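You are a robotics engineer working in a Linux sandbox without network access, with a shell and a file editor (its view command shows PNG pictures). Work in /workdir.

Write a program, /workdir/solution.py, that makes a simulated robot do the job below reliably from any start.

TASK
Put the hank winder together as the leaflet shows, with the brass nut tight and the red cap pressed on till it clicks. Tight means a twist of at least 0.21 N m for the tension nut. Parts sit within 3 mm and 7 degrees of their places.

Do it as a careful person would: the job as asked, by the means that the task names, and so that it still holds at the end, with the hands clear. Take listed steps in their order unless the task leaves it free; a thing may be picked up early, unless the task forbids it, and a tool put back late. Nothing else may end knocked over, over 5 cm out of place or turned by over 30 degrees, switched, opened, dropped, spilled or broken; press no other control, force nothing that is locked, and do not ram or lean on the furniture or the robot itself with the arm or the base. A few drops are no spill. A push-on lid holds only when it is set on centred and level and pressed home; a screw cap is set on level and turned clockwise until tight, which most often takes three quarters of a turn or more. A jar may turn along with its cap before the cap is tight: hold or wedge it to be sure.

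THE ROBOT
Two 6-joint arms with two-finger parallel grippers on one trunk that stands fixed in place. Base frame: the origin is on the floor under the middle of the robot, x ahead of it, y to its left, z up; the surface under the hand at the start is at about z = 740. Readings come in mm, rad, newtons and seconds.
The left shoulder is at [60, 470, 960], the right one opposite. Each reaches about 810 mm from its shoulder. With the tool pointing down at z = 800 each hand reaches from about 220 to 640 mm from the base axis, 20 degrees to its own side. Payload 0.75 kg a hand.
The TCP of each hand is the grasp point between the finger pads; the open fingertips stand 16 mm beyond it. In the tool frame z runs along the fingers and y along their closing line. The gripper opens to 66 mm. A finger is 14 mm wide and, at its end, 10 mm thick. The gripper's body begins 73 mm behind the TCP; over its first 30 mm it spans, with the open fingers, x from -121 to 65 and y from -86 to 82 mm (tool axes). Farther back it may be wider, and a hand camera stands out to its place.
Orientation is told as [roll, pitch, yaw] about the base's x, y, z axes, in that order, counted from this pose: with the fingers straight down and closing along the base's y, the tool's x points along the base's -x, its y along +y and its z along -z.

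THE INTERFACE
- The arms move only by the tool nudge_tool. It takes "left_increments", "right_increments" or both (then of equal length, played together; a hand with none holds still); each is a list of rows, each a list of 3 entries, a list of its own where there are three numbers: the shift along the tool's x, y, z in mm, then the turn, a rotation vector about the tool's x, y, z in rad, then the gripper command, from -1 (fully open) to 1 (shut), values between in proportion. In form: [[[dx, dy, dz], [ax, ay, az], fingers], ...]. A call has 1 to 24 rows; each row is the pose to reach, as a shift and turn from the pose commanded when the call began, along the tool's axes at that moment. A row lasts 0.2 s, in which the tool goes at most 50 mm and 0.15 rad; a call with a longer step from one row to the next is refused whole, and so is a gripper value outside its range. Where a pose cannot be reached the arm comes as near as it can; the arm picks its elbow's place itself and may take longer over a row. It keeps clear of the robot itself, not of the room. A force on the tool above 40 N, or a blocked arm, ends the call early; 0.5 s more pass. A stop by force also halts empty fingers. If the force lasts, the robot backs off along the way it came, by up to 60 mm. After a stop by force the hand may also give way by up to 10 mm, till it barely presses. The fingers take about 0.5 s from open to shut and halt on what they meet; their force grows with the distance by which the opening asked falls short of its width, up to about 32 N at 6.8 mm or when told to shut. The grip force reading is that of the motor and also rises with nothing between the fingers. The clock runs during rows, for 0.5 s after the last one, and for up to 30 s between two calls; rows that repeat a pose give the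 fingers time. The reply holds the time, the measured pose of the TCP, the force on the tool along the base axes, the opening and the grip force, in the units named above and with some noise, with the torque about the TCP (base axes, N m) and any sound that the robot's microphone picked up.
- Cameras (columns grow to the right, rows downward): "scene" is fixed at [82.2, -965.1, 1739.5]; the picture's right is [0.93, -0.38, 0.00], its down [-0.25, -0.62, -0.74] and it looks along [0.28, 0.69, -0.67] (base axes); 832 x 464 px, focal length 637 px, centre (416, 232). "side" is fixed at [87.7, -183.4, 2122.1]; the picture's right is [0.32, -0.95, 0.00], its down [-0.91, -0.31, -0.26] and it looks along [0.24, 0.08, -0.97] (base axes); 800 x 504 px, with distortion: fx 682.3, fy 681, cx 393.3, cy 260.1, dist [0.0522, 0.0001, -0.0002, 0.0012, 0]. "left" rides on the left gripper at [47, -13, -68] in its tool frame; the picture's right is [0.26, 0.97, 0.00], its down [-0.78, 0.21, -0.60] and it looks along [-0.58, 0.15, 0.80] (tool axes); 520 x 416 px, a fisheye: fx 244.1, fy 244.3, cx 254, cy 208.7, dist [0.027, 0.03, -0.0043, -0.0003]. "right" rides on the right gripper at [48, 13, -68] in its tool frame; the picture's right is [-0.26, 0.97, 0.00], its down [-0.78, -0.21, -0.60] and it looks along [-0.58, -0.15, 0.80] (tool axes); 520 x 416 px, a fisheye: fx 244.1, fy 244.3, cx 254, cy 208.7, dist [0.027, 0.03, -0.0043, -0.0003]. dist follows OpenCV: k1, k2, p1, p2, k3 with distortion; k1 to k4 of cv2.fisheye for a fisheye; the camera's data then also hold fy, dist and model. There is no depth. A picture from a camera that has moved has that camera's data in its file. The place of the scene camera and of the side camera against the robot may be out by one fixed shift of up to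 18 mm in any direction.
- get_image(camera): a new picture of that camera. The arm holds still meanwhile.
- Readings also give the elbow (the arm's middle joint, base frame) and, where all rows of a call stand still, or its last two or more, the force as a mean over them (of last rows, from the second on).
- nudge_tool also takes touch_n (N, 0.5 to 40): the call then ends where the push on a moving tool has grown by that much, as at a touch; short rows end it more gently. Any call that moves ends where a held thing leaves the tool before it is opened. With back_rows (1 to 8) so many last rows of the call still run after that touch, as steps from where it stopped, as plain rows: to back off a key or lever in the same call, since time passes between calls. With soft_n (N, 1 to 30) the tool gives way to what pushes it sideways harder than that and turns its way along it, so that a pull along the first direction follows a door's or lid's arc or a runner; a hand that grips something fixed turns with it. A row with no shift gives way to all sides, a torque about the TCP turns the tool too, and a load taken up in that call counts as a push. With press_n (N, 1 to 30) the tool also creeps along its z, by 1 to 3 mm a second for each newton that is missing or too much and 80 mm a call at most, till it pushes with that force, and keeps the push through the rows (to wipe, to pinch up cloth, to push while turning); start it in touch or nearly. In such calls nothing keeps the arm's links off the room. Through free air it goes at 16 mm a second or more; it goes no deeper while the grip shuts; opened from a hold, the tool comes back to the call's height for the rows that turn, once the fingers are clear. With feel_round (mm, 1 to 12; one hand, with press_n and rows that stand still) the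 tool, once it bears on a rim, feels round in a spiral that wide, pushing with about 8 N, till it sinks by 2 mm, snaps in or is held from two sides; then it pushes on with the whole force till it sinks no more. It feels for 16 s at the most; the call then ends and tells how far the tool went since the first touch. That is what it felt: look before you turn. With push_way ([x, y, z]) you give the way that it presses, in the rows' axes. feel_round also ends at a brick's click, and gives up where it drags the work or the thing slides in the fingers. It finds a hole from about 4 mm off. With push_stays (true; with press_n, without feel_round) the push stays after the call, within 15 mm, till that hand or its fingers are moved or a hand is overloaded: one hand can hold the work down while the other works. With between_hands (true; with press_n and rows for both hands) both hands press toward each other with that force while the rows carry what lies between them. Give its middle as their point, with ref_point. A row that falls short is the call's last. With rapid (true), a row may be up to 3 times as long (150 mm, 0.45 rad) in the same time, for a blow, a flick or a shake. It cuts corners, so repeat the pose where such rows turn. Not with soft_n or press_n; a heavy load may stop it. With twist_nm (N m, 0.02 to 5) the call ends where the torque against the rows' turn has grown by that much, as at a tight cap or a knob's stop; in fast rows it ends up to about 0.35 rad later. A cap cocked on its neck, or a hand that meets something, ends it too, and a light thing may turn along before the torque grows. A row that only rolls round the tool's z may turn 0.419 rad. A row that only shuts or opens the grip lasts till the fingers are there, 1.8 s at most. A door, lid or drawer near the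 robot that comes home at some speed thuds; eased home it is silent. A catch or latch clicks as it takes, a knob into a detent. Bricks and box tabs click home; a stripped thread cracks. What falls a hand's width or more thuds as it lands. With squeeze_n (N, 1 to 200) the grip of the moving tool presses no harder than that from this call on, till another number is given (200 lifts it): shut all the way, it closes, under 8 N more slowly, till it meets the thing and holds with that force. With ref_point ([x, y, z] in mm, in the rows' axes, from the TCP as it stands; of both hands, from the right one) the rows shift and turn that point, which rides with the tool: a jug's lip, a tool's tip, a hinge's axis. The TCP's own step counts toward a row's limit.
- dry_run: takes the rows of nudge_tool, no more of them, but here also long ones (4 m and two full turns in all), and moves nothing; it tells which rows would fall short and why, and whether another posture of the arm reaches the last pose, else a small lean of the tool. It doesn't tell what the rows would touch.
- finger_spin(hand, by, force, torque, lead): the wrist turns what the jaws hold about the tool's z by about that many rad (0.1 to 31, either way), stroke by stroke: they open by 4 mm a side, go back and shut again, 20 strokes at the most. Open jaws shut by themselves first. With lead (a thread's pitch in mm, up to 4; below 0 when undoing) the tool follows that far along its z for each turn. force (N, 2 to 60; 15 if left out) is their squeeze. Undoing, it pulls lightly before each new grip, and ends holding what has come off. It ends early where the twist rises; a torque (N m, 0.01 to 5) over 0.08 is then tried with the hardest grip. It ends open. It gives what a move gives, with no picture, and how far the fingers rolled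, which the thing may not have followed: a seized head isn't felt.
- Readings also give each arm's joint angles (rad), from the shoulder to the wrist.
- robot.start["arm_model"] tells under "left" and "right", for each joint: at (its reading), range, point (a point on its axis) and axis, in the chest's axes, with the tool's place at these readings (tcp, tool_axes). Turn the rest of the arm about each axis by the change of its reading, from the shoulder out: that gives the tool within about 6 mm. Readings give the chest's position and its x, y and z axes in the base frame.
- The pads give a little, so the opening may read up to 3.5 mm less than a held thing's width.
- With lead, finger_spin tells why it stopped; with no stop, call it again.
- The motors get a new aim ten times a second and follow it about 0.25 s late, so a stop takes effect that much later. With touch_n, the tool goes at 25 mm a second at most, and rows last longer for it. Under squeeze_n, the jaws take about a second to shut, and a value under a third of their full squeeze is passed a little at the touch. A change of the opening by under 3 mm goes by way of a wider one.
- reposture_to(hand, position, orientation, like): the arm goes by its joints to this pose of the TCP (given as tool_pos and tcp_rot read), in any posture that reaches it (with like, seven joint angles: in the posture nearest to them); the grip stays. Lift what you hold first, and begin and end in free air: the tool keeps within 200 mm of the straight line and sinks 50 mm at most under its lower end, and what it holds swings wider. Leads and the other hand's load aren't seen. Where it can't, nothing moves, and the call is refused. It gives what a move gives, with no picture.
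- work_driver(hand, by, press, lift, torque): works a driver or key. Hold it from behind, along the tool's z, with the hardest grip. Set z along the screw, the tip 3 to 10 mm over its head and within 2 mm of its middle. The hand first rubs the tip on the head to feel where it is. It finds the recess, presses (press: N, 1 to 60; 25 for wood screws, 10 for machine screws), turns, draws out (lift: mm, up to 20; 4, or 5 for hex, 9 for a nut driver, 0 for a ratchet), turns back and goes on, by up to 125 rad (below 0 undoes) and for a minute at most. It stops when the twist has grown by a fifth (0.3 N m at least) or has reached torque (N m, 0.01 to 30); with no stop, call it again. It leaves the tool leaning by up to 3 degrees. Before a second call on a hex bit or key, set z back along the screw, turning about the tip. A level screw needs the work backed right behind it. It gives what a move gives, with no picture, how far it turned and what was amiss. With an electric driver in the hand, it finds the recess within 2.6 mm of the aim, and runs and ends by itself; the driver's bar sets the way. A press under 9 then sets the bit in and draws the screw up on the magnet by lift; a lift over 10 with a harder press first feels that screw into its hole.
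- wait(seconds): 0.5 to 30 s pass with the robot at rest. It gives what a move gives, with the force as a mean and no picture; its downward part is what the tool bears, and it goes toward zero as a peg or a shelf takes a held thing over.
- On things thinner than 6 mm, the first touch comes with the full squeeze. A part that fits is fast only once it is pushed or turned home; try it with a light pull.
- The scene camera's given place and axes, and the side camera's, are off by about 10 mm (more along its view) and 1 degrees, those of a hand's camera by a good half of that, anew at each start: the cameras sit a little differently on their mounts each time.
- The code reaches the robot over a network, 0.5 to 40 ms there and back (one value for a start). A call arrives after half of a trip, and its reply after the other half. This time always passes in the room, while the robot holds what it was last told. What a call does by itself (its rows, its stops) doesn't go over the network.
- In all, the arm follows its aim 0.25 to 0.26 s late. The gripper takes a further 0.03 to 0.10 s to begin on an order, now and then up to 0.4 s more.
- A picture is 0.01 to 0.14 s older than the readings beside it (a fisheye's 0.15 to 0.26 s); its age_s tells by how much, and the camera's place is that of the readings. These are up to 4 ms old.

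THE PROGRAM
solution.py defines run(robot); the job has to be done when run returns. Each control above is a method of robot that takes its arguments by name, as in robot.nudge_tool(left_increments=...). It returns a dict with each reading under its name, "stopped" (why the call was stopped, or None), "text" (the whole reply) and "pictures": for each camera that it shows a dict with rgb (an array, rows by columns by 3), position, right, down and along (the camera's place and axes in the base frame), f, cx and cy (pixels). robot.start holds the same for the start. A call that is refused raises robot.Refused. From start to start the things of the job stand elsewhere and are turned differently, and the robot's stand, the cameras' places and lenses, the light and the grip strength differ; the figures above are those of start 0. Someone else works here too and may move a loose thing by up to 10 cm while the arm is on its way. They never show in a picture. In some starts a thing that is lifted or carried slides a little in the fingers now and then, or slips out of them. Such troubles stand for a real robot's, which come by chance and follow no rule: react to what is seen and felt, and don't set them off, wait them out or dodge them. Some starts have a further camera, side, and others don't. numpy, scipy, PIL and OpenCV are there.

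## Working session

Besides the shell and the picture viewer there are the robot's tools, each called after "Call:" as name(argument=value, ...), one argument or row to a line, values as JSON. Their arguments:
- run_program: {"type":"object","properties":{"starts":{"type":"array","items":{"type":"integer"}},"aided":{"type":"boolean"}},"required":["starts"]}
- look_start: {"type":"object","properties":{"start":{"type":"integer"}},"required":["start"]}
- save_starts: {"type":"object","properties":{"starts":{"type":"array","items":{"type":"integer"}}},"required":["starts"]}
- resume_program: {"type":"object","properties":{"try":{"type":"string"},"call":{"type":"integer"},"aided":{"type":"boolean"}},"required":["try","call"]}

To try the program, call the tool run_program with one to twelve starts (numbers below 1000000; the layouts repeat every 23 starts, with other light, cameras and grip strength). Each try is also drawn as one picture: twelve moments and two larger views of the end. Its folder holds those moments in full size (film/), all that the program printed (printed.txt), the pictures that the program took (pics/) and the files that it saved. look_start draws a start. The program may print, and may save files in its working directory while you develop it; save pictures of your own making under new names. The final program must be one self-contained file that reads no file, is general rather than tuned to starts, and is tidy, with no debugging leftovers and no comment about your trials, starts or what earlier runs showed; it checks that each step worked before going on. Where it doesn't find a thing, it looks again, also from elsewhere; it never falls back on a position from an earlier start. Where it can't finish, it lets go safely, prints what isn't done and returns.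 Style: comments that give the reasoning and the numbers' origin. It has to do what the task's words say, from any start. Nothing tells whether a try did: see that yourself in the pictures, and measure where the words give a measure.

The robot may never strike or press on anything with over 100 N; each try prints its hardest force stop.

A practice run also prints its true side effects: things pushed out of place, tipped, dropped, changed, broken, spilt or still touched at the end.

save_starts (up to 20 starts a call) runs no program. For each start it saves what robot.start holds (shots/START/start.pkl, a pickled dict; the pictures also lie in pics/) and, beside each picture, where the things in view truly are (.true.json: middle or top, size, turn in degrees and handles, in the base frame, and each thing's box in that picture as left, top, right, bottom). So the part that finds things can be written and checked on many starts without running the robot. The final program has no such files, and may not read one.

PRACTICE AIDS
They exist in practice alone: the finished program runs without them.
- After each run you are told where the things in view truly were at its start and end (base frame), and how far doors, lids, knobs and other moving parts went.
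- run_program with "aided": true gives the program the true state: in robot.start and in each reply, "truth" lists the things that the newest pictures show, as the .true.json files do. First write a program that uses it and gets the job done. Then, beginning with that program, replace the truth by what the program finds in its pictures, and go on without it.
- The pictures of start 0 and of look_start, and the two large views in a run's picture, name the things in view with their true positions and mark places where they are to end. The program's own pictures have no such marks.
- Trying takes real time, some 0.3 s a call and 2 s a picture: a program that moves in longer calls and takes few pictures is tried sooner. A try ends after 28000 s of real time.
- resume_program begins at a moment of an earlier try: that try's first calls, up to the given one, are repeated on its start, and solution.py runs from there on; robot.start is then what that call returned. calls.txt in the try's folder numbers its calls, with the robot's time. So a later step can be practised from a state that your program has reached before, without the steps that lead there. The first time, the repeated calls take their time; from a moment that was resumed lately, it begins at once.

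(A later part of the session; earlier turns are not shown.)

```bash
cd /workdir; cat src/a_geometry.py src/b_camera.py
```

```text
"""Assemble the hank winder.

The hand cameras first calibrate both arms on the edges of the parts board and of the winder's base. Then each
part is found, picked up, measured in the fingers, threaded on and checked, in the leaflet's order. A part that is
out of the right arm's reach, or lies on its side, is first set down upright on a free spot.

Lengths are in mm, angles in rad, poses are 4 x 4 matrices. Sizes of things and colours are measured in calibrated
hand camera pictures; the robot's figures are from its description.
"""
from functools import lru_cache, partial

import cv2
import numpy as np
from scipy.spatial.transform import Rotation

cv2.setNumThreads(1)

X, Y, Z = np.eye(3)
DEG = np.pi / 180
CROSS = np.array([np.pad(np.cross(np.eye(3), axis), (0, 1)).ravel() for axis in (X, Y, Z)])  # v @ CROSS: v x (.)
TABLE = 740.0


class Trouble(Exception):
    """A step did not work; the caller looks again and tries anew."""


# ------------------------------------------------------------------------------------------------ poses

def norm(v):
    return np.sqrt(dot(v, v))


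def unit(v):
    return v / (norm(v)[..., None] + 1e-12)


def dot(a, b):
    return np.einsum("...i,...i", a, b)


def angle(a, b):
    return np.arccos(np.clip(dot(unit(a), unit(b)), -1, 1))


def pose(turn=(0, 0, 0), shift=(0, 0, 0)):
    """Pose(s) from rotation vector(s) and position(s)."""
    turn = np.asarray(turn, float)
    K = (turn @ CROSS).reshape(turn.shape[:-1] + (4, 4))
    amount = np.sqrt(dot(turn, turn) + 1e-18)[..., None, None]
    return at(shift) @ (np.eye(4) + np.sin(amount) / amount * K + (1 - np.cos(amount)) / amount ** 2 * K @ K)


def about(axis, amount):
    return pose(np.multiply.outer(amount, axis))


def at(position):
    T = np.zeros(np.shape(position)[:-1] + (4, 4)) + np.eye(4)
    T[..., :3, 3] = position
    return T


def frame(x, z, origin):
    """Pose(s) with the given z axis and the x axis as near to x as that allows."""
    z = unit(np.asarray(z, float))
    x = unit(x - z * dot(x, z)[..., None])
    x, z, origin = np.broadcast_arrays(x, z, origin)
    T = at(origin)
    T[..., :3, :3] = np.stack([x, np.cross(z, x), z], -1)
    return T


def inv(T):
    return np.linalg.inv(T)


def turn_of(T):
    return Rotation.from_matrix(T[..., :3, :3].reshape(-1, 3, 3)).as_rotvec().reshape(T.shape[:-2] + (3,))


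def place_of(T):
    return T[..., :3, 3]


def axis_of(T):
    return T[..., :3, 2]


def rotate(T, vectors):
    return vectors @ np.swapaxes(T[..., :3, :3], -1, -2)


def apply(T, points):
    """Points (n, 3) carried by one pose or by many; one point (3,) by one pose."""
    return rotate(T, points) + (place_of(T) if T.ndim == 2 else place_of(T)[..., None, :])


def grid(*ranges):
    """All combinations of the given values, one to a row."""
    return np.stack(np.meshgrid(*ranges, indexing="ij"), -1).reshape(-1, len(ranges)).astype(float)


def block(low, high, gap):
    """Points all over a box."""
    points = grid(*(np.linspace(a, b, int(np.ceil((b - a) / gap)) + 1) for a, b in zip(low, high)))
    return points[((points == low) | (points == high)).any(1)]


# ------------------------------------------------------------------------------------------------ kinematics
# Link lengths and ranges as robot.start["arm_model"] lists them: waist, shoulder, elbow and a spherical wrist.

SHOULDER = {"left": np.array([60.0, 470.0, 960.0]), "right": np.array([60.0, -470.0, 960.0])}
JOINT_AXES = (Z, Y, Y, Z, Y, Z)
UPPER_ARM, FOREARM, WRIST_TO_TCP = np.array([59.55, 0, 300.0]), 300.0, 199.8
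LINKS = (0 * Z, UPPER_ARM, FOREARM * Z, 0 * Z, 0 * Z, WRIST_TO_TCP * Z)
# The ranges less a margin; the elbow and the wrist's pitch also keep away from their stretched (singular) poses.
JOINT_MIN = np.array([-2.9, -1.7, 0.50, -2.9, 0.20, -2.9])
JOINT_MAX = np.array([2.9, 1.19, 2.90, 2.9, 2.10, 2.9])
POINTING_DOWN = about(Y, np.pi)


def chain(side, q):
    """The frames of the six joints and, last, of the tool."""
    frames = [at(SHOULDER[side])]
    for j, (axis, link) in enumerate(zip(JOINT_AXES, LINKS)):
        frames.append(frames[-1] @ about(axis, q[..., j]) @ at(link))
    return frames


def forward(side, q):
    return chain(side, q)[-1]


def inverse(side, T):
    """Joint angles for tool pose(s), elbow up. Beyond reach the elbow comes out just off its range."""
    wrist = place_of(T) - WRIST_TO_TCP * axis_of(T) - SHOULDER[side]
    upper, lean = norm(UPPER_ARM), np.arctan2(UPPER_ARM[0], UPPER_ARM[2])
    bend = np.arccos(np.clip((dot(wrist, wrist) - upper ** 2 - FOREARM ** 2) / (2 * upper * FOREARM), -1, 0.97))
    waist = np.arctan2(wrist[..., 1], wrist[..., 0])
    shoulder = (np.arctan2(norm(wrist[..., :2]), wrist[..., 2]) - lean
                - np.arctan2(FOREARM * np.sin(bend), upper + FOREARM * np.cos(bend)))
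    M = about(Y, -shoulder - bend - lean) @ about(Z, -waist) @ T
    return np.stack([waist, shoulder, bend + lean, np.arctan2(M[..., 1, 2], M[..., 0, 2]),
                     np.arccos(np.clip(M[..., 2, 2], -1, 1)), np.arctan2(M[..., 2, 1], -M[..., 2, 0])], -1)


def room_to_limits(q):
    """How far the joint nearest to its limit is from it; below 0 the pose is not to be used."""
    return np.minimum(q - JOINT_MIN, JOINT_MAX - q).min(-1)


def read_pose(reading, side):
    turn = Rotation.from_euler("xyz", reading[side + "_tcp_rot"]).as_rotvec()
    return pose(turn, reading[side + "_tool_pos"]) @ POINTING_DOWN


# ------------------------------------------------------------------------------------------------ the gripper
# Measured from the other hand's pictures, in tool axes. A finger is a thin wedge that widens toward the rail.

OPEN = 66.0
BITE = np.array([3.5, 0, 11.5])  # between the fingers, 4 mm behind their tips; this point is put on a part's axis
#                          z, x from, x to, y from, y to (y counts outward from half the opening)
FINGER_SECTIONS = np.array([[-73, -24, 24, 8, 30], [-55, -29, 29, 6.5, 27], [-45, -26, 28, 6, 26],
                            [-25, -17, 21, 4, 20], [15.5, -1.5, 9, 0, 2]])


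def finger(side, width, step=8.0):
    """Rings of eight points round one finger, from the rail to the tip."""
    z = np.linspace(-73, 15.5, int(88.5 / step) + 1)
    x0, x1, y0, y1 = (np.interp(z, FINGER_SECTIONS[:, 0], column)[:, None] for column in FINGER_SECTIONS[:, 1:].T)
    u, v = np.array([[0, 0.5, 1, 1, 1, 0.5, 0, 0], [0, 0, 0, 0.5, 1, 1, 1, 0.5]])
    return np.stack([x0 + u * (x1 - x0), side * (width / 2 + y0 + v * (y1 - y0)), z[:, None] + 0 * u], -1)
# ------------------------------------------------------------------------------------------------ pictures
# A colour is (ln R/G, ln G/B, ln brightness), all against the table's, so neither the light nor a camera's cast
# or exposure changes it.

TABLE_COLOUR, WOOD, GREEN = np.array([[0, 0, 0], [0.22, 0.30, 0.0], [-0.20, 0.13, -0.42]])


def colour_of(rgb):
    logs = np.log(np.maximum(rgb, 0.02))
    return np.stack([logs[..., 0] - logs[..., 1], logs[..., 1] - logs[..., 2],
                     np.log(np.maximum(rgb.mean(-1), 0.02))], -1)


def rgb_of(colour):
    rgb = np.exp([colour[0], 0, -colour[1]])
    return rgb / rgb.mean()


def sample(image, uv):
    """The image at pixel positions of any shape, interpolated."""
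    count = uv.size // 2
    rows = np.resize(uv.astype(np.float32), (count // 1024 + 1, 1024, 2))  # cv2.remap takes no very long rows
    values = cv2.remap(image, rows, None, cv2.INTER_LINEAR, borderMode=cv2.BORDER_REPLICATE)
    return values.reshape((-1,) + image.shape[2:])[:count].reshape(uv.shape[:-1] + image.shape[2:])


class View:
    """One hand camera picture, with the joint angles and the opening it was taken at."""

    LENS_RIM = 268  # px from the centre; the fisheye's picture is black beyond

    def __init__(self, hand, picture):
        self.hand, self.q, self.width, self.raw = hand, hand.q, hand.width, picture["rgb"]
        self.focal = np.array([picture["f"], picture["fy"]])
        self.centre = np.array([picture["cx"], picture["cy"]])
        self.dist = np.r_[picture["dist"][::-1], 1]
        camera = frame(np.asarray(picture["right"]), picture["along"], picture["position"])
        self.read_mount = inv(forward(hand.side, self.q)) @ camera
        self.white = np.full(3, 110.0)
        self.edges = {}
        self.locate()

    def locate(self, state=None):
        """Set the camera's pose on the tool and in the room from the calibration."""
        error = (self.hand.calibration.state if state is None else state)[self.hand.slots]
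        self.mount = pose(error[12:], place_of(self.read_mount) + error[9:12]) @ at(-place_of(self.read_mount))
        self.mount = self.mount @ self.read_mount
        self.links = at(error[6:9]) @ np.array(np.broadcast_arrays(*chain(self.hand.side, self.q + error[:6])))
        self.tool = self.links[-1]
        self.camera = self.tool @ self.mount
        self.eye = place_of(self.camera)
        self.mask = None

    def project(self, points):
        local = (points - self.eye) @ self.camera[:3, :3]
        radius = np.hypot(local[..., 0], local[..., 1]) + 1e-9
        theta = np.arctan2(radius, local[..., 2])
        return local[..., :2] * (theta * np.polyval(self.dist, theta ** 2) / radius)[..., None] * self.focal + self.centre

    def rays(self, uv):
        xy = (uv - self.centre) / self.focal
        radius = theta = norm(xy) + 1e-9
        for _ in range(5):
            theta = radius / np.polyval(self.dist, theta ** 2)
        local = np.concatenate([xy * (np.sin(theta) / radius)[..., None], np.cos(theta)[..., None]], -1)
        return rotate(self.camera, local)

    def inside(self, uv):
        size = np.array(self.raw.shape[1::-1])
        return np.all((uv > 3) & (uv < size - 4), -1) & (norm(uv - self.centre) < self.LENS_RIM)

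    def clear(self, uv):
        """Which pixels are in the picture and not behind the fingers."""
        if self.mask is None:
            self.mask = np.zeros(self.raw.shape[:2], np.uint8)
            for side in (1, -1):
                rings = self.project(apply(self.tool, finger(side, self.width).reshape(-1, 3))).reshape(-1, 8, 2)
                for pair in zip(rings, rings[1:]):
                    cv2.fillConvexPoly(self.mask, cv2.convexHull(np.vstack(pair).round().astype(np.int32)), 255)
            self.mask[-40:] = 255  # the gripper's rail
            self.mask = cv2.dilate(self.mask, np.ones((7, 7), np.uint8))
        return self.inside(uv) & (sample(self.mask, uv) == 0)

    def rgb(self, uv):
        return (sample(self.raw, uv) + np.float32(1)) / self.white.astype(np.float32)

    def colour(self, uv):
        return colour_of(self.rgb(uv))

    def normals(self, points, tangents):
        """Pixel positions of edge points and the edges' normals there, to the right of the tangents."""
        uv = self.project(points)
        along = unit(self.project(points + 0.5 * tangents) - uv)
        return uv, np.stack([-along[..., 1], along[..., 0]], -1)

    def gradients(self, points, uv, normals):
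        """Pixels that each point moves along its normal for each mm that it moves along x, y and z."""
        return np.stack([dot(self.project(points + 0.1 * axis) - uv, normals) / 0.1 for axis in (X, Y, Z)], -1)

    def profiles(self, uv, normals, offsets, breadth=1):
        """RGB across edges, averaged over a few pixels along them against the grain."""
        across = uv[..., None, :] + normals[..., None, :] * offsets[:, None]
        along = np.stack([-normals[..., 1], normals[..., 0]], -1)[..., None, :]
        return sum(self.rgb(across + k * along) for k in range(-breadth, breadth + 1)) / (2 * breadth + 1)

    def balance(self):
        """Take the table as white. A camera's cast is constant, its exposure is not."""
        uv = grid(np.arange(4, self.raw.shape[1], 4), np.arange(4, self.raw.shape[0], 4))
        rays = self.rays(uv)
        spot = self.eye + rays * ((TABLE - self.eye[2]) / np.minimum(rays[:, 2:], -1e-3))
        # Only the middle of the table, in front of both arms, is sure to be neither floor nor wall.
        uv = uv[self.clear(uv) & (abs(spot[:, 0] - 465) < 175) & (abs(spot[:, 1] + 130) < 350)]
        rgb = sum(sample(self.raw, uv + step) + 1.0 for step in grid((-1, 1), (-1, 1))) / 4
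        rgb = rgb[rgb.mean(-1) > 30]
        casts = self.hand.casts
        guess = np.median(casts, 0) if casts else rgb_of((-0.08, 0))  # the table is a slightly cold grey
        grey = (abs(colour_of(rgb / guess)[:, :2]).max(-1) < (0.1 if casts else 0.17)) & (rgb.mean(-1) < 190)
        if grey.sum() > 500:
            casts.append(np.median(rgb[grey] / rgb[grey].mean(-1, keepdims=True), 0))
        cast = np.median(casts, 0) if casts else guess
        colours = colour_of(rgb / cast)
        levels = np.concatenate([colours[norm(colours[:, :2] - c[:2]) < 0.09, 2] - c[2]
                                 for c in (TABLE_COLOUR, WOOD, GREEN)])
        self.white = cast * (np.exp(np.median(levels)) if len(levels) > 50 else 110)


# ------------------------------------------------------------------------------------------------ calibration
# The readings are a few mm and degrees off. Per arm, 15 numbers explain that to about 0.2 mm: six joint offsets,
# a shift of the arm's foot and the camera's pose on its mount. They are fitted together with the places (x, y, yaw)
# of the board and the base to the outlines of these two plates in all pictures.

class Plate:
    """A flat box whose outline is its bottom edge on the side near the camera and its top edge on the far side."""

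    def __init__(self, slot, size, bottom, top, colour):
        self.slots, self.half, self.bottom, self.top, self.colour = slice(slot, slot + 3), np.array(size) / 2, bottom, top, colour

    def pose(self, state):
        x, y, yaw = state[self.slots]
        return pose(yaw * Z, (x, y, 0))

    def outline(self, eye):
        """Points and tangents in the plate's frame, and which of them are bottom edges."""
        rows = []
        for axis, sign in ((0, 1), (0, -1), (1, 1), (1, -1)):
            out = sign * (X, Y)[axis]
            tangent, near = np.cross(Z, out), dot(eye, out) > self.half[axis]
            middle = out * self.half[axis] + Z * (self.bottom if near else self.top)
            reach = self.half[1 - axis] - 5
            rows += [np.r_[middle + s * tangent, tangent, near] for s in np.arange(-reach, reach + 1, 6)]
        rows = np.array(rows)
        return rows[:, :3], rows[:, 3:6], rows[:, 6] > 0

    def find_edges(self, view, state, reach):
        """Where this plate's colour gives way to the table's, within reach (px) of where it is expected."""
        T = self.pose(state)
        points, tangents, near = self.outline(apply(inv(T), view.eye))
        uv, normals = view.normals(apply(T, points), rotate(T, tangents))
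        seen = view.clear(uv)
        if seen.sum() < 5:
            return None
        points, near, uv, normals = points[seen], near[seen], uv[seen], normals[seen]
        offsets = np.arange(-reach - 5, reach + 5.1, 0.5)
        rgb = view.profiles(uv, normals, offsets, 2).astype(np.float32)
        colours, level = colour_of(rgb), rgb.mean(-1)
        spread = 0.3 * np.sum(self.colour[:2] ** 2)
        plate = cv2.blur(np.exp(-norm(colours[..., :2] - self.colour[:2]) ** 2 / spread) * (level > 0.25), (5, 1))
        table = cv2.blur(np.exp(-norm(colours[..., :2]) ** 2 / spread) * (level > 0.45) * (level < 1.5), (5, 1))
        match, offsets = plate[:, :-14] * table[:, 14:], offsets[7:-7]
        # The share of the plate's colour in each pixel; the contact shadow along a bottom edge is divided out.
        weights = rgb_of(self.colour) - 1
        share = rgb @ weights / (weights @ weights) / np.where(near[:, None], level, level[:, [level.shape[1] // 2]])
        slope = -cv2.GaussianBlur(np.gradient(share, 0.5, axis=1), (0, 0), 1.5, sigmaY=1e-3)[:, 7:-7]
        best = (match * np.clip(slope, 0, 0.3) * np.exp(-0.5 * (offsets / reach) ** 2)).argmax(1)
        best, fraction = peak(slope, best)
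        rows = np.arange(len(uv))
        good = (match[rows, best] > 0.3) & (slope[rows, best] > 0.08)
        found = uv + normals * (offsets[best] + 0.5 * fraction)[:, None]
        return (points[good], found[good], normals[good]) if good.sum() >= 5 else None


def peak(values, index):
    """Climb each row of values from index to the next maximum; give its index and the sub-sample fraction."""
    def value(k):
        return np.take_along_axis(values, (index + k)[..., None], -1)[..., 0]

    for _ in range(2):
        index = np.clip(index, 2, values.shape[-1] - 3)
        index = index + (value(1) > value(0)) - (value(-1) > value(0))
    curvature = np.minimum(value(-1) - 2 * value(0) + value(1), -1e-6)
    return index, np.clip(0.5 * (value(-1) - value(1)) / curvature, -1, 1)


BOARD = Plate(30, (280, 340), 743.0, 749.0, WOOD)
BASE = Plate(33, (99.3, 309.3), 745.0, 753.3, GREEN)


class Calibration:
    ARM_SPREAD = np.r_[np.array([0.6, 0.6, 0.6, 2.5, 1.5, 2.5]) * DEG, 4, 4, 2, [6] * 3, [0.5 * DEG] * 3]
    PLATE_SPREAD = np.array([60, 60, 0.15])
    # What the model leaves unexplained in any one picture; it caps the weight of that picture.
    VIEW_NOISE = np.diag(np.r_[[0.25] * 3, [0.05 * DEG] * 3] ** 2)

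    def __init__(self):
        self.state = np.zeros(36)
        self.prior = self.state.copy(), np.diag(np.r_[self.ARM_SPREAD, self.ARM_SPREAD, self.PLATE_SPREAD,
                                                      self.PLATE_SPREAD] ** -2.0)
        self.information = self.prior[1]
        self.views = []

    def find_plates(self, view):
        """First guess at both plates: the best fitting green and wooden rectangles in a top view of the table."""
        step, best = 4, {}
        xs, ys = np.arange(150, 850, step), np.arange(-800, 700, step)
        for plate in (BASE, BOARD):
            best[plate] = (0.45, None)
            for yaw in np.arange(-15, 16, 5) * DEG:
                spots = apply(about(Z, yaw), grid(xs, ys, [plate.top])).reshape(len(xs), len(ys), 3)
                uv = view.project(spots)
                colours = view.colour(uv)
                match = (norm(colours[..., :2] - plate.colour[:2]) < 0.13) & (colours[..., 2] > -0.9)
                match = (match & view.inside(uv)).astype(np.float32)
                inner, outer = (tuple(int(n) for n in (2 * plate.half[::-1] + rim) / step) for rim in (0, 40))
                within, around = (cv2.boxFilter(match, -1, size, normalize=False) for size in (inner, outer))
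                score = (2 * within - around) / np.prod(inner)
                if plate is BOARD:  # this kit's board lies beside the base, to its left; another kit lies to its right
                    score[abs(spots[..., 1] - best[BASE][1][1] - 360) > 150] = 0
                if score.max() > best[plate][0]:
                    best[plate] = (score.max(), np.r_[spots.reshape(-1, 3)[score.argmax(), :2], yaw])
            if best[plate][1] is None:
                return False
        for plate, (_, place) in best.items():
            self.state[plate.slots] = self.prior[0][plate.slots] = place
        return True

    def terms(self, view, plate, state):
        """A picture's edge residuals, their slopes by the camera's pose, and that pose's slopes by the state."""
        points, found, normals = view.edges[plate]
        T = plate.pose(state)
        points = apply(T, points)
        uv = view.project(points)
        slopes = view.gradients(points, uv, normals)
        by_camera = -np.hstack([slopes, np.cross(points - view.eye, slopes)])
        axes = np.array([link[:3, :3] @ axis for link, axis in zip(view.links, JOINT_AXES)])
        by_arm = np.zeros((6, 15))
        by_arm[:, :6] = np.hstack([np.cross(axes, view.eye - place_of(view.links[:6])), axes]).T
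        by_arm[:3, 6:9] = np.eye(3)
        by_arm[:3, 9:12] = by_arm[3:, 12:] = view.tool[:3, :3]
        by_state = np.zeros((6, len(state)))
        by_state[:, view.hand.slots] = by_arm
        by_state[:, plate.slots] = -np.array([[*X, 0, 0, 0], [*Y, 0, 0, 0], [*np.cross(Z, view.eye - place_of(T)), *Z]]).T
        return dot(uv - found, normals), by_camera, by_state

    def adjust(self, views, state, prior, scale, rounds):
        """Gauss-Newton steps; residuals beyond scale (px) count less and less."""
        for _ in range(rounds):
            information, slope = prior[1].copy(), prior[1] @ (state - prior[0])
            for view in views:
                view.locate(state)
                for plate in view.edges:
                    residuals, by_camera, by_state = self.terms(view, plate, state)
                    weighted = by_camera.T * 0.3 / (scale ** 2 * (1 + (residuals / scale) ** 2) ** (1 if scale > 4 else 2))
                    cap = by_state.T @ inv(np.eye(6) + weighted @ by_camera @ self.VIEW_NOISE)
                    information += cap @ weighted @ by_camera @ by_state
                    slope += cap @ weighted @ residuals
            state = state - np.linalg.solve(information, slope)
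        for view in views:
            view.locate(state)
        return state, information

    def add(self, view, rough):
        """Lock a picture onto the plates, searching ever more narrowly, and refit. False if it does not lock."""
        state = self.state
        searches = ((45, 12), (30, 6), (16, 3), (8, 1.5), (4, 0.7), (3, 0.6))
        for reach, scale in searches if rough else searches[-2:]:
            view.edges = {plate: edges for plate in (BOARD, BASE) for edges in [plate.find_edges(view, state, reach)] if edges}
            state, information = self.adjust([view], state, (self.state, self.information), scale, 3)
        residuals = np.concatenate([self.terms(view, plate, state)[0] for plate in view.edges] + [[]])
        if len(residuals) < 25 or np.median(abs(residuals)) > 0.6:
            view.locate()
            return False
        self.state, self.information = state, information
        if rough:
            self.views.append(view)
            self.state, self.information = self.adjust(self.views, state, self.prior, 0.7, 2)
        return True
```

```bash
cd /workdir; cat src/c_parts.py
```

```text
# ------------------------------------------------------------------------------------------------ the parts
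# A part's own frame has its origin under its middle and z upward, as it stands in the finished winder.

SMOOTH, CREASE, HOLE = range(3)
BORE = 4.9  # radius of the holes

# Ranges of ln R/G, ln G/B and ln brightness.
CORK = ((0.31, 0.55), (0.30, 0.60), (-0.9, 0.3))
YARN = ((-1.6, -0.45), (-0.05, 0.35), (-1.8, 0.3))
BLACK = ((-0.1, 0.2), (-0.2, 0.1), (-2.0, -0.5))
PALE = ((0.0, 0.14), (-0.07, 0.08), (-0.15, 1.2))
BRASS = ((0.12, 0.55), (0.65, 2.0), (-1.2, 0.7))
BLUE = ((-0.9, -0.25), (-1.1, -0.4), (-1.2, 0.5))
BROWN = ((0.36, 0.70), (0.15, 0.50), (-1.3, 0.1))
RED = ((0.7, 2.0), (-0.15, 0.3), (-1.3, 0.4))


def likeness(colours, ranges):
    """1 within the colour ranges, fading to 0 outside them."""
    low, high = np.array(ranges, np.float32).T
    beyond = (colours - np.clip(colours, low, high)) / np.float32([0.05, 0.07, 0.15])
    return np.exp(-0.5 * dot(beyond, beyond))


def paleness(colours):
    """Steel and white plastic are brighter than the table, or at least a little warmer."""
    return likeness(colours, PALE) * np.clip(2 * colours[..., 2] + 9 * colours[..., 0] - 0.25, 0, 1)


class Shape:
    """What a part looks like: points along its edges, points on its faces, and its paint."""

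    def __init__(self, name, height, paints, reversible, mirror=False):
        self.name, self.height, self.paints, self.reversible, self.mirror = name, height, paints, reversible, mirror
        self.middle = Z * height / 2
        self.edges = np.zeros((0, 16))  # point, tangent, the normals of the two faces that meet, way out, kind
        self.faces = np.zeros((0, 6))  # point, normal
        self.solid = None  # points all over it, closely set
        self.discs = []  # (z, radius) of cross sections that can hide the part's own edges
        self.ring = np.zeros((0, 3))  # the line guide's white ring; it tells which end is up
        self.round = False

    def add_edge(self, points, tangents, first, second, kind, out=None):
        columns = np.broadcast_arrays(points, tangents, first, second, first + second if out is None else out)
        self.edges = np.vstack([self.edges, np.c_[np.hstack(columns), np.full(len(columns[0]), kind)]])

    def add_face(self, points, normals):
        self.faces = np.vstack([self.faces, np.hstack(np.broadcast_arrays(points, normals))])

    def add_hole(self, centre, normal):
        radial = spokes(14)
        self.add_edge(centre + BORE * radial, np.cross(Z, radial), normal, normal, HOLE, -radial)
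        return self

    def turned(self, *profile):
        """A solid of revolution, from (radius, z) corners that run from the bottom's middle to the top's."""
        self.round, self.profile = True, np.array(profile, float)
        self.radius = self.profile[:, 0].max()
        steps = np.diff(self.profile, axis=0)
        normals = unit(steps[:, ::-1] * (1, -1))
        for i, (start, step, (outward, upward)) in enumerate(zip(self.profile, steps, normals)):
            if i and np.linalg.det(steps[i - 1:i + 1]) > 0:
                radial = spokes(int(1.6 * start[0]) + 10)
                self.add_edge(start[0] * radial + start[1] * Z, np.cross(Z, radial),
                              normals[i - 1, 0] * radial + normals[i - 1, 1] * Z, outward * radial + upward * Z, CREASE)
                self.discs.append(start[::-1])
            for r, z in start + np.outer(spaced(norm(step)), step):
                radial = spokes(int(r) + 3)
                self.add_face(r * radial + z * Z, outward * radial + upward * Z)
                if abs(step[1]) > 3:  # as on a prism of 32 faces, whose edges show only in its outline
                    radial, before, after = (spokes(32, phase) for phase in (0, -0.5, 0.5))
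                    self.add_edge(r * radial + z * Z, unit(step[0] * radial + step[1] * Z),
                                  outward * before + upward * Z, outward * after + upward * Z, SMOOTH)
        self.solid = np.vstack([r * spokes(int(4 * r) + 4) + z * Z for start, step in zip(self.profile, steps)
                                for r, z in start + np.outer(np.linspace(0, 1, int(norm(step) / 1.5) + 2), step)])
        for (r, z), normal in ((profile[0], -Z), (profile[-1], Z)):
            if r > 0:
                self.add_hole(z * Z, normal)
        return self

    def boxed(self, *size):
        self.half = np.array(size) / 2
        self.radius = norm(self.half[:2])
        centre, axes = Z * self.half[2], np.eye(3)
        self.solid = block(-self.half, self.half, 1.5) + centre
        for k in range(3):
            along, u, v = np.roll(axes, -k, 0)
            spread = [(2 * spaced(2 * dot(self.half, axis), gap) - 1) for axis, gap in ((along, 4.5), (u, 5), (v, 5))]
            for a, b in grid((1, -1), (1, -1)):
                self.add_edge(centre + self.half * (np.outer(spread[0], along) + a * u + b * v), along, a * u, b * v, CREASE)
            for a in (1, -1):
                self.add_face(centre + self.half * (grid(*spread[1:]) @ [u, v] + a * along), a * along)
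        return self

    def ringed(self, z, radius):
        self.ring = spokes(12)[:, (0, 2, 1)] * radius + z * Z
        self.solid = np.vstack([self.solid, spokes(32)[:, (0, 2, 1)] * (radius + 1) + z * Z])
        return self

    def likeness(self, colours):
        return np.max([likeness(colours, ranges) for ranges in self.paints], 0)

    def shows_paint(self, sight, normals):
        """Polished steel is pale only where it mirrors the ceiling; elsewhere it takes on any colour around it."""
        return 2 * dot(sight, normals) * normals[..., 2] - sight[..., 2] > (0.2 if self.mirror else -2)

    def unhidden(self, points, eyes):
        """Which of the part's points no cross section of its own hides from the eyes; all in its frame."""
        shown = np.ones(points.shape[:-1], bool)
        sight = eyes - points
        for z, radius in self.discs:
            share = (z - points[..., 2]) / (sight[..., 2] + 1e-9)
            shown &= (share < 1e-3) | (norm((points + share[..., None] * sight)[..., :2]) > radius)
        return shown


def spokes(count, phase=0.0):
    return about(Z, (np.arange(count) + phase) * 2 * np.pi / count)[:, :3, 0]


def spaced(length, gap=4.0):
    count = max(1, round(length / gap))
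    return (np.arange(count) + 0.5) / count


WASHER = Shape("cork washer", 12, [CORK], True).turned((BORE, 0), (21, 0), (21, 12), (BORE, 12))
SPOOL = Shape("spool", 40, [YARN, BLACK], True).turned((BORE, 0), (28, 0), (28, 40), (BORE, 40))
CONE = Shape("cone", 16, [PALE], False).turned((BORE, 0), (18, 0), (18, 8), (10, 16), (BORE, 16))
NUT = Shape("nut", 19, [BRASS], False).turned((BORE, 0), (8, 0), (8, 6), (16, 6), (16, 19), (BORE, 19))
GUIDE = Shape("line guide", 52, [BRASS], False).boxed(18, 12, 52).ringed(59, 6)
BUSH = Shape("bush", 28, [PALE], True, mirror=True).turned((BORE, 0), (13, 0), (13, 28), (BORE, 28))
ARM = Shape("winding arm", 16, [BLUE], True).boxed(160, 28, 16)
CAP = Shape("red cap", 19, [RED], False).turned((BORE, 0), (11, 0), (11, 15), (8, 19), (0, 19))
PEG = Shape("peg", 67, [BROWN], False).turned((0, 0), (4.6, 0), (4.6, 14), (8, 14), (8, 55), (10.5, 61), (6.5, 67), (0, 67))
PIN_LENGTH = 14.0
PEG_HOLE = 65.0  # from the arm's middle hole
for hole_x in (-PEG_HOLE, 0, PEG_HOLE):
    ARM.add_hole(hole_x * X, -Z).add_hole(hole_x * X + ARM.height * Z, Z)


# ------------------------------------------------------------------------------------------------ fitting a part

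class Trace:
    """The edges that a shape would show in one picture, for each of many poses, and what the picture has there."""

    STEP = 0.75  # px between the samples across an edge

    def __init__(self, shape, poses, view, reach):
        """reach: how far to search to either side of an edge, in mm."""
        edges = shape.edges
        eyes = apply(inv(poses), view.eye[None])[:, 0]
        first, second = (eyes @ edges[:, k:k + 3].T > dot(edges[:, :3], edges[:, k:k + 3]) for k in (6, 9))
        outline = first != second
        owner, index = np.nonzero(outline | first & (edges[:, 15] != SMOOTH))
        shown = shape.unhidden(edges[index, :3], eyes[owner])
        owner, index = owner[shown], index[shown]
        point, tangent, face_a, face_b, out = np.moveaxis(rotate(poses[owner], edges[index, :15].reshape(-1, 5, 3)), 1, 0)
        point = point + place_of(poses)[owner]
        sight = unit(view.eye - point)
        normal = np.cross(sight, tangent)
        length = norm(normal)  # an edge seen end-on counts for little
        normal = unit(normal) * np.sign(dot(normal, out))[:, None]
        uv = view.project(point)
        across = view.project(point + normal) - uv
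        scale = norm(across) + 1e-6
        count = int(np.clip(reach * np.median(scale) / self.STEP, 1, 16)) + 4 if len(uv) else 5
        step = self.STEP * max(1.0, reach * np.median(scale) / self.STEP / 16) if len(uv) else 1
        across *= (step / scale)[:, None]
        seen = view.clear(uv)
        colours = view.colour(uv[:, None] + across[:, None] * np.arange(-count, count + 1)[:, None])

        # An edge is a step in colour with the part's paint behind it; a hole's rim is a step into the dark.
        change = (colours[:, 2:] - colours[:, :-2])[:, 2:-2] * np.float32([1.5, 1.2, 1])
        strength = norm(change)
        hole, outline = (edges[index, 15] == HOLE)[:, None], outline[owner, index][:, None]
        strength = np.where(hole, strength * (change[..., 2] < 0), strength)
        paint = shape.likeness(colours)
        painted = shape.shows_paint(sight, np.where(first[owner, index][:, None], face_a, face_b))[:, None]
        if shape.mirror:
            painted |= ~outline & shape.shows_paint(sight, face_b)[:, None]
        behind = np.where(outline | hole, paint[:, :-6], np.maximum(paint[:, :-6], paint[:, 6:]))
        support = strength / (strength + 0.08) * np.where(painted, behind, 0.7)
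        support *= np.where(outline & painted, 1 - 0.4 * paint[:, 6:], 1)
        offsets = np.arange(3 - count, count - 2)
        best = (support * np.exp(-0.5 * (offsets / (count - 3.0)) ** 2)).argmax(1)
        rows = np.arange(len(uv))
        self.support = support[rows, best]
        best, fraction = peak(np.pad(strength, ((0, 0), (2, 2)), "edge"), best + 2)
        self.miss = (best - 2 + fraction + offsets[0]) * step / scale  # mm along the normal
        self.owner, self.scale, self.weight = owner, scale, length * seen
        self.firm = (outline | hole)[:, 0] & painted[:, 0]  # edges that are sure to show; a crease may not
        middles = apply(poses, shape.middle[None])[:, 0]
        self.slopes = np.hstack([normal, np.cross(point - middles[owner], normal)])


def paint_score(shape, poses, view):
    """For each pose, how many of the visible face points have the part's colour, less those that do not."""
    faces = shape.faces[::max(1, len(shape.faces) // 150)]
    points, normals = apply(poses, faces[:, :3]), rotate(poses, faces[:, 3:])
    sight = unit(view.eye - points)
    uv = view.project(points)
    weight = np.maximum(dot(sight, normals), 0) * view.clear(uv) * shape.shows_paint(sight, normals)
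    score = (weight * (shape.likeness(view.colour(uv)) - 0.7)).sum(1) * len(shape.faces) / len(faces)
    if len(shape.ring):
        uv = view.project(apply(poses, shape.ring))
        score += 2 * (view.clear(uv) * paleness(view.colour(uv))).sum(1)
    return score


class Fit:
    """The best of many guessed poses, each moved until the shape's edges lie on those in the pictures.

    give: how far the guesses may be off, as (shift along x, y, z, turn about x, y, z) in the given axes.
    """

    def __init__(self, shape, views, guesses, reaches=(7, 5, 3, 2, 1.2), give=(20, 20, 20, 0.6, 0.6, 0.6), axes=np.eye(4)):
        axes = np.kron(np.eye(2), axes[:3, :3])
        stiffness = axes @ np.diag(np.array(give) ** -2.0) @ axes.T
        poses, moved = guesses, np.zeros((len(guesses), 6))
        for reach in (*reaches, None):
            traces = [Trace(shape, poses, view, reach or 1.0) for view in views]
            owner, miss, support, weight, firm, slopes, scale = (
                np.concatenate([getattr(trace, name) for trace in traces])
                for name in ("owner", "miss", "support", "weight", "firm", "slopes", "scale"))
            belongs = (owner == np.arange(len(poses))[:, None]).astype(np.float32)
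            tolerance = np.hypot(0.3 * (reach or 1.0), 0.6 / scale)
            step, left = np.zeros((len(poses), 6)), miss
            for _ in range(3 if reach else 0):
                weighted = slopes * (weight * support ** 2 * np.where(firm, 1, 0.4) / (tolerance ** 2 + left ** 2))[:, None]
                normal = (belongs @ (weighted[:, :, None] * slopes[:, None]).reshape(-1, 36)).reshape(-1, 6, 6)
                pull = belongs @ (weighted * miss[:, None]) - moved @ stiffness
                step = np.linalg.solve(normal + stiffness + np.diag([0.01] * 3 + [10] * 3), pull[..., None])[..., 0]
                left = miss - dot(slopes, step[owner])
            middles = apply(poses, shape.middle[None])[:, 0]
            poses, moved = at(middles + step[:, :3]) @ pose(step[:, 3:]) @ at(-middles) @ poses, moved + step
            hit = support * np.exp(-0.25 * (left / tolerance) ** 2)
            scores = belongs @ (weight * np.where(firm, hit - 0.25, 0.6 * (hit - 0.15)))
            scores += 0.4 * sum(paint_score(shape, poses, view) for view in views)
            if reach:
                keep = np.argsort(-scores)[:max(3, len(poses) // 2)]
                poses, moved = poses[keep], moved[keep]
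        best = scores.argmax()
        self.pose, self.score = poses[best], scores[best]
        mine = weight * firm * (owner == best)
        self.edges = mine.sum()  # how much of it was in view
        self.quality = (mine * hit).sum() / (self.edges + 1)  # about 0.6 for a true fit, under 0.25 for a false one
        self.good = self.quality > 0.28 and self.score > 0


def directions(count):
    """Unit vectors spread evenly over the sphere, from straight up to straight down."""
    z = np.linspace(1, -1, count)
    return about(Z, 2.4 * np.arange(count))[:, :3, 0] * np.sqrt(1 - z ** 2)[:, None] + np.outer(z, Z)


def resting_poses(shape, spot):
    """Guesses at how a part may lie with its middle over spot, which is on the surface under it."""
    if shape.round:
        axes = directions(70)[:40 if shape.reversible else None]
        poses = frame(np.array([0.6, 0.8, 0.01]), axes, 0 * Z)
    else:
        sides = [about(X, 0), about(X, 90 * DEG)]
        sides += [about(Y, 15 * DEG), about(Y, -15 * DEG)] if shape is ARM else [about(Y, 90 * DEG)]
        poses = np.concatenate([about(Z, np.arange(0, 180 if shape is ARM else 360, 12) * DEG) @ side for side in sides])
    poses = poses @ at(-shape.middle)
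    return at(spot - np.outer(apply(poses, shape.edges[:, :3])[..., 2].min(1), Z)) @ poses
```

```bash
cd /workdir; cat src/d_hand.py
```

```text
# ------------------------------------------------------------------------------------------------ the hands

def friction_band(q):
    """Middle and half width of the range of (command - angle) in which each joint sticks.

    Measured by driving the joints to and fro. The shoulder's grows with the arm's weight, so with its reach.
    """
    lever = 306 * np.sin(q[1] + 0.196) + FOREARM * np.sin(q[1] + q[2])
    middle = np.array([0, 0.5 - 0.0022 * lever, -0.35, 0, -0.15, 0])
    half = np.array([0.13, 0.52 + 0.0008 * lever, 0.42, 0.1, 0.1, 0.08])
    return middle * DEG, half * DEG


class Load:
    """A part in the fingers, and its pose in tool axes."""

    def __init__(self, part, grasp):
        self.part, self.grasp, self.pose = part, grasp, inv(grasp.tool)


class Hand:
    def __init__(self, robot, side, calibration):
        self.robot, self.side, self.calibration = robot, side, calibration
        self.slots = slice(0, 15) if side == "left" else slice(15, 30)
        self.casts = []
        self.note(robot.start)
        self.lead = friction_band(self.q)[0]  # how far each joint's command is believed to be ahead of its angle
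        self.opening = OPEN
        self.load = None

    def note(self, reading):
        self.reading = reading
        self.q = inverse(self.side, read_pose(reading, self.side))
        self.width = reading[self.side + "_width"]

    def tool_at(self, q):
        error = self.calibration.state[self.slots]
        return at(error[6:9]) @ forward(self.side, q + error[:6])

    def joints_for(self, T):
        error = self.calibration.state[self.slots]
        return inverse(self.side, at(-error[6:9]) @ T) - error[:6]

    @property
    def tool(self):
        return self.tool_at(self.q)

    def play(self, path, pressing=False, **options):
        """Take the joints through the rows of path. Each command leads by the friction in the way its joint goes.

        pressing: the tool may be held up. The joints are springs, so it then pushes with about 0.7 N for each mm
        that it falls short; the next call takes that push off again.
        """
        for first in range(0, len(path), 24):
            start = inv(forward(self.side, self.q + self.lead))
            middle, half = friction_band(self.q)
            angles, command, rows, ways = self.q, self.q + np.clip(self.lead, middle - half, middle + half), [], 0
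            for q in path[first:first + 24]:
                middle, half = friction_band(q)
                moves = abs(q - angles) > 0.05 * DEG
                ways = np.where(moves, np.sign(q - angles), ways)
                command = np.where(moves, q + middle + ways * half, command)
                angles = np.where(moves, q, angles)
                step = start @ forward(self.side, command)
                rows.append([place_of(step).tolist(), turn_of(step).tolist(), 1 - 2 * self.opening / OPEN])
            before = self.q
            self.note(self.robot.nudge_tool(**{self.side + "_increments": rows}, **options))
            # A joint that has moved trails at the band's edge; one that has not is somewhere within the band.
            lead = np.clip(command - self.q, middle - half, middle + half)
            self.lead = np.where((abs(self.q - before) > 0.3 * DEG) & (ways != 0), middle + ways * half, lead)
            if pressing:
                self.lead = command - self.q
            if self.reading["stopped"]:
                self.lead = middle
            if self.load and self.width < self.load.grasp.width - 6:
                raise Trouble("it is not between the fingers")
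            if self.reading["stopped"]:
                return False
        return True

    def line(self, goal, pace=26.0, start=None):
        """Joint rows that take the wrist straight to a tool pose, gently at both ends; pace is in mm a row."""
        q = np.array([self.q if start is None else self.joints_for(start), self.joints_for(goal)])
        ends = self.tool_at(q)
        wrists = place_of(ends) - WRIST_TO_TCP * axis_of(ends)
        length = max(norm(wrists[1] - wrists[0]) + WRIST_TO_TCP * angle(*axis_of(ends)), 280 * abs(q[1] - q[0])[3:].sum())
        count = int(length / pace) + 3
        speeds = np.minimum(np.minimum(np.arange(count) + 1, count - np.arange(count)), 3)
        shares = (np.cumsum(speeds) / speeds.sum())[:, None]
        poses = self.tool_at(q[0] + shares * (q[1] - q[0]))
        poses[:, :3, 3] = wrists[0] + shares * (wrists[1] - wrists[0]) + WRIST_TO_TCP * axis_of(poses)
        return self.joints_for(poses)

    def go(self, goal, pace=26.0, **options):
        path = self.line(goal, pace)
        return self.play([*path, path[-1]], **options)

    def miss(self, goal, point):
        """How far a point that rides with the tool is from where it would be with the tool at goal."""
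        return apply(self.tool, point) - apply(goal, point)

    def settle(self, goal, point=BITE, tolerance=0.8, tries=5):
        """Correct until point is within tolerance sideways and twice that in height."""
        for _ in range(tries):
            if norm(self.miss(goal, point) * (1, 1, 0.5)) < tolerance:
                break
            self.play([self.joints_for(goal)] * 2)

    def roll(self, goal, step, **options):
        """Turn the last joint alone to an angle, by step a row; all else keeps its command."""
        command = self.q + self.lead
        turns = np.linspace(0, goal - command[5], int(abs(goal - command[5]) / step) + 2)[1:]
        rows = [[[0, 0, 0], [0, 0, float(turn)], 1 - 2 * self.opening / OPEN] for turn in turns[:24]]
        self.note(self.robot.nudge_tool(**{self.side + "_increments": rows}, **options))
        command[5] += rows[-1][1][2]
        self.lead = 0 * command if self.reading["stopped"] else command - self.q
        return not self.reading["stopped"]

    def grip(self, opening, rows=3, **options):
        self.opening = opening
        return self.play([self.q] * rows, **options)

    def look(self):
        view = View(self, self.robot.get_image(camera=self.side)["pictures"][self.side])
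        view.balance()
        return view
```

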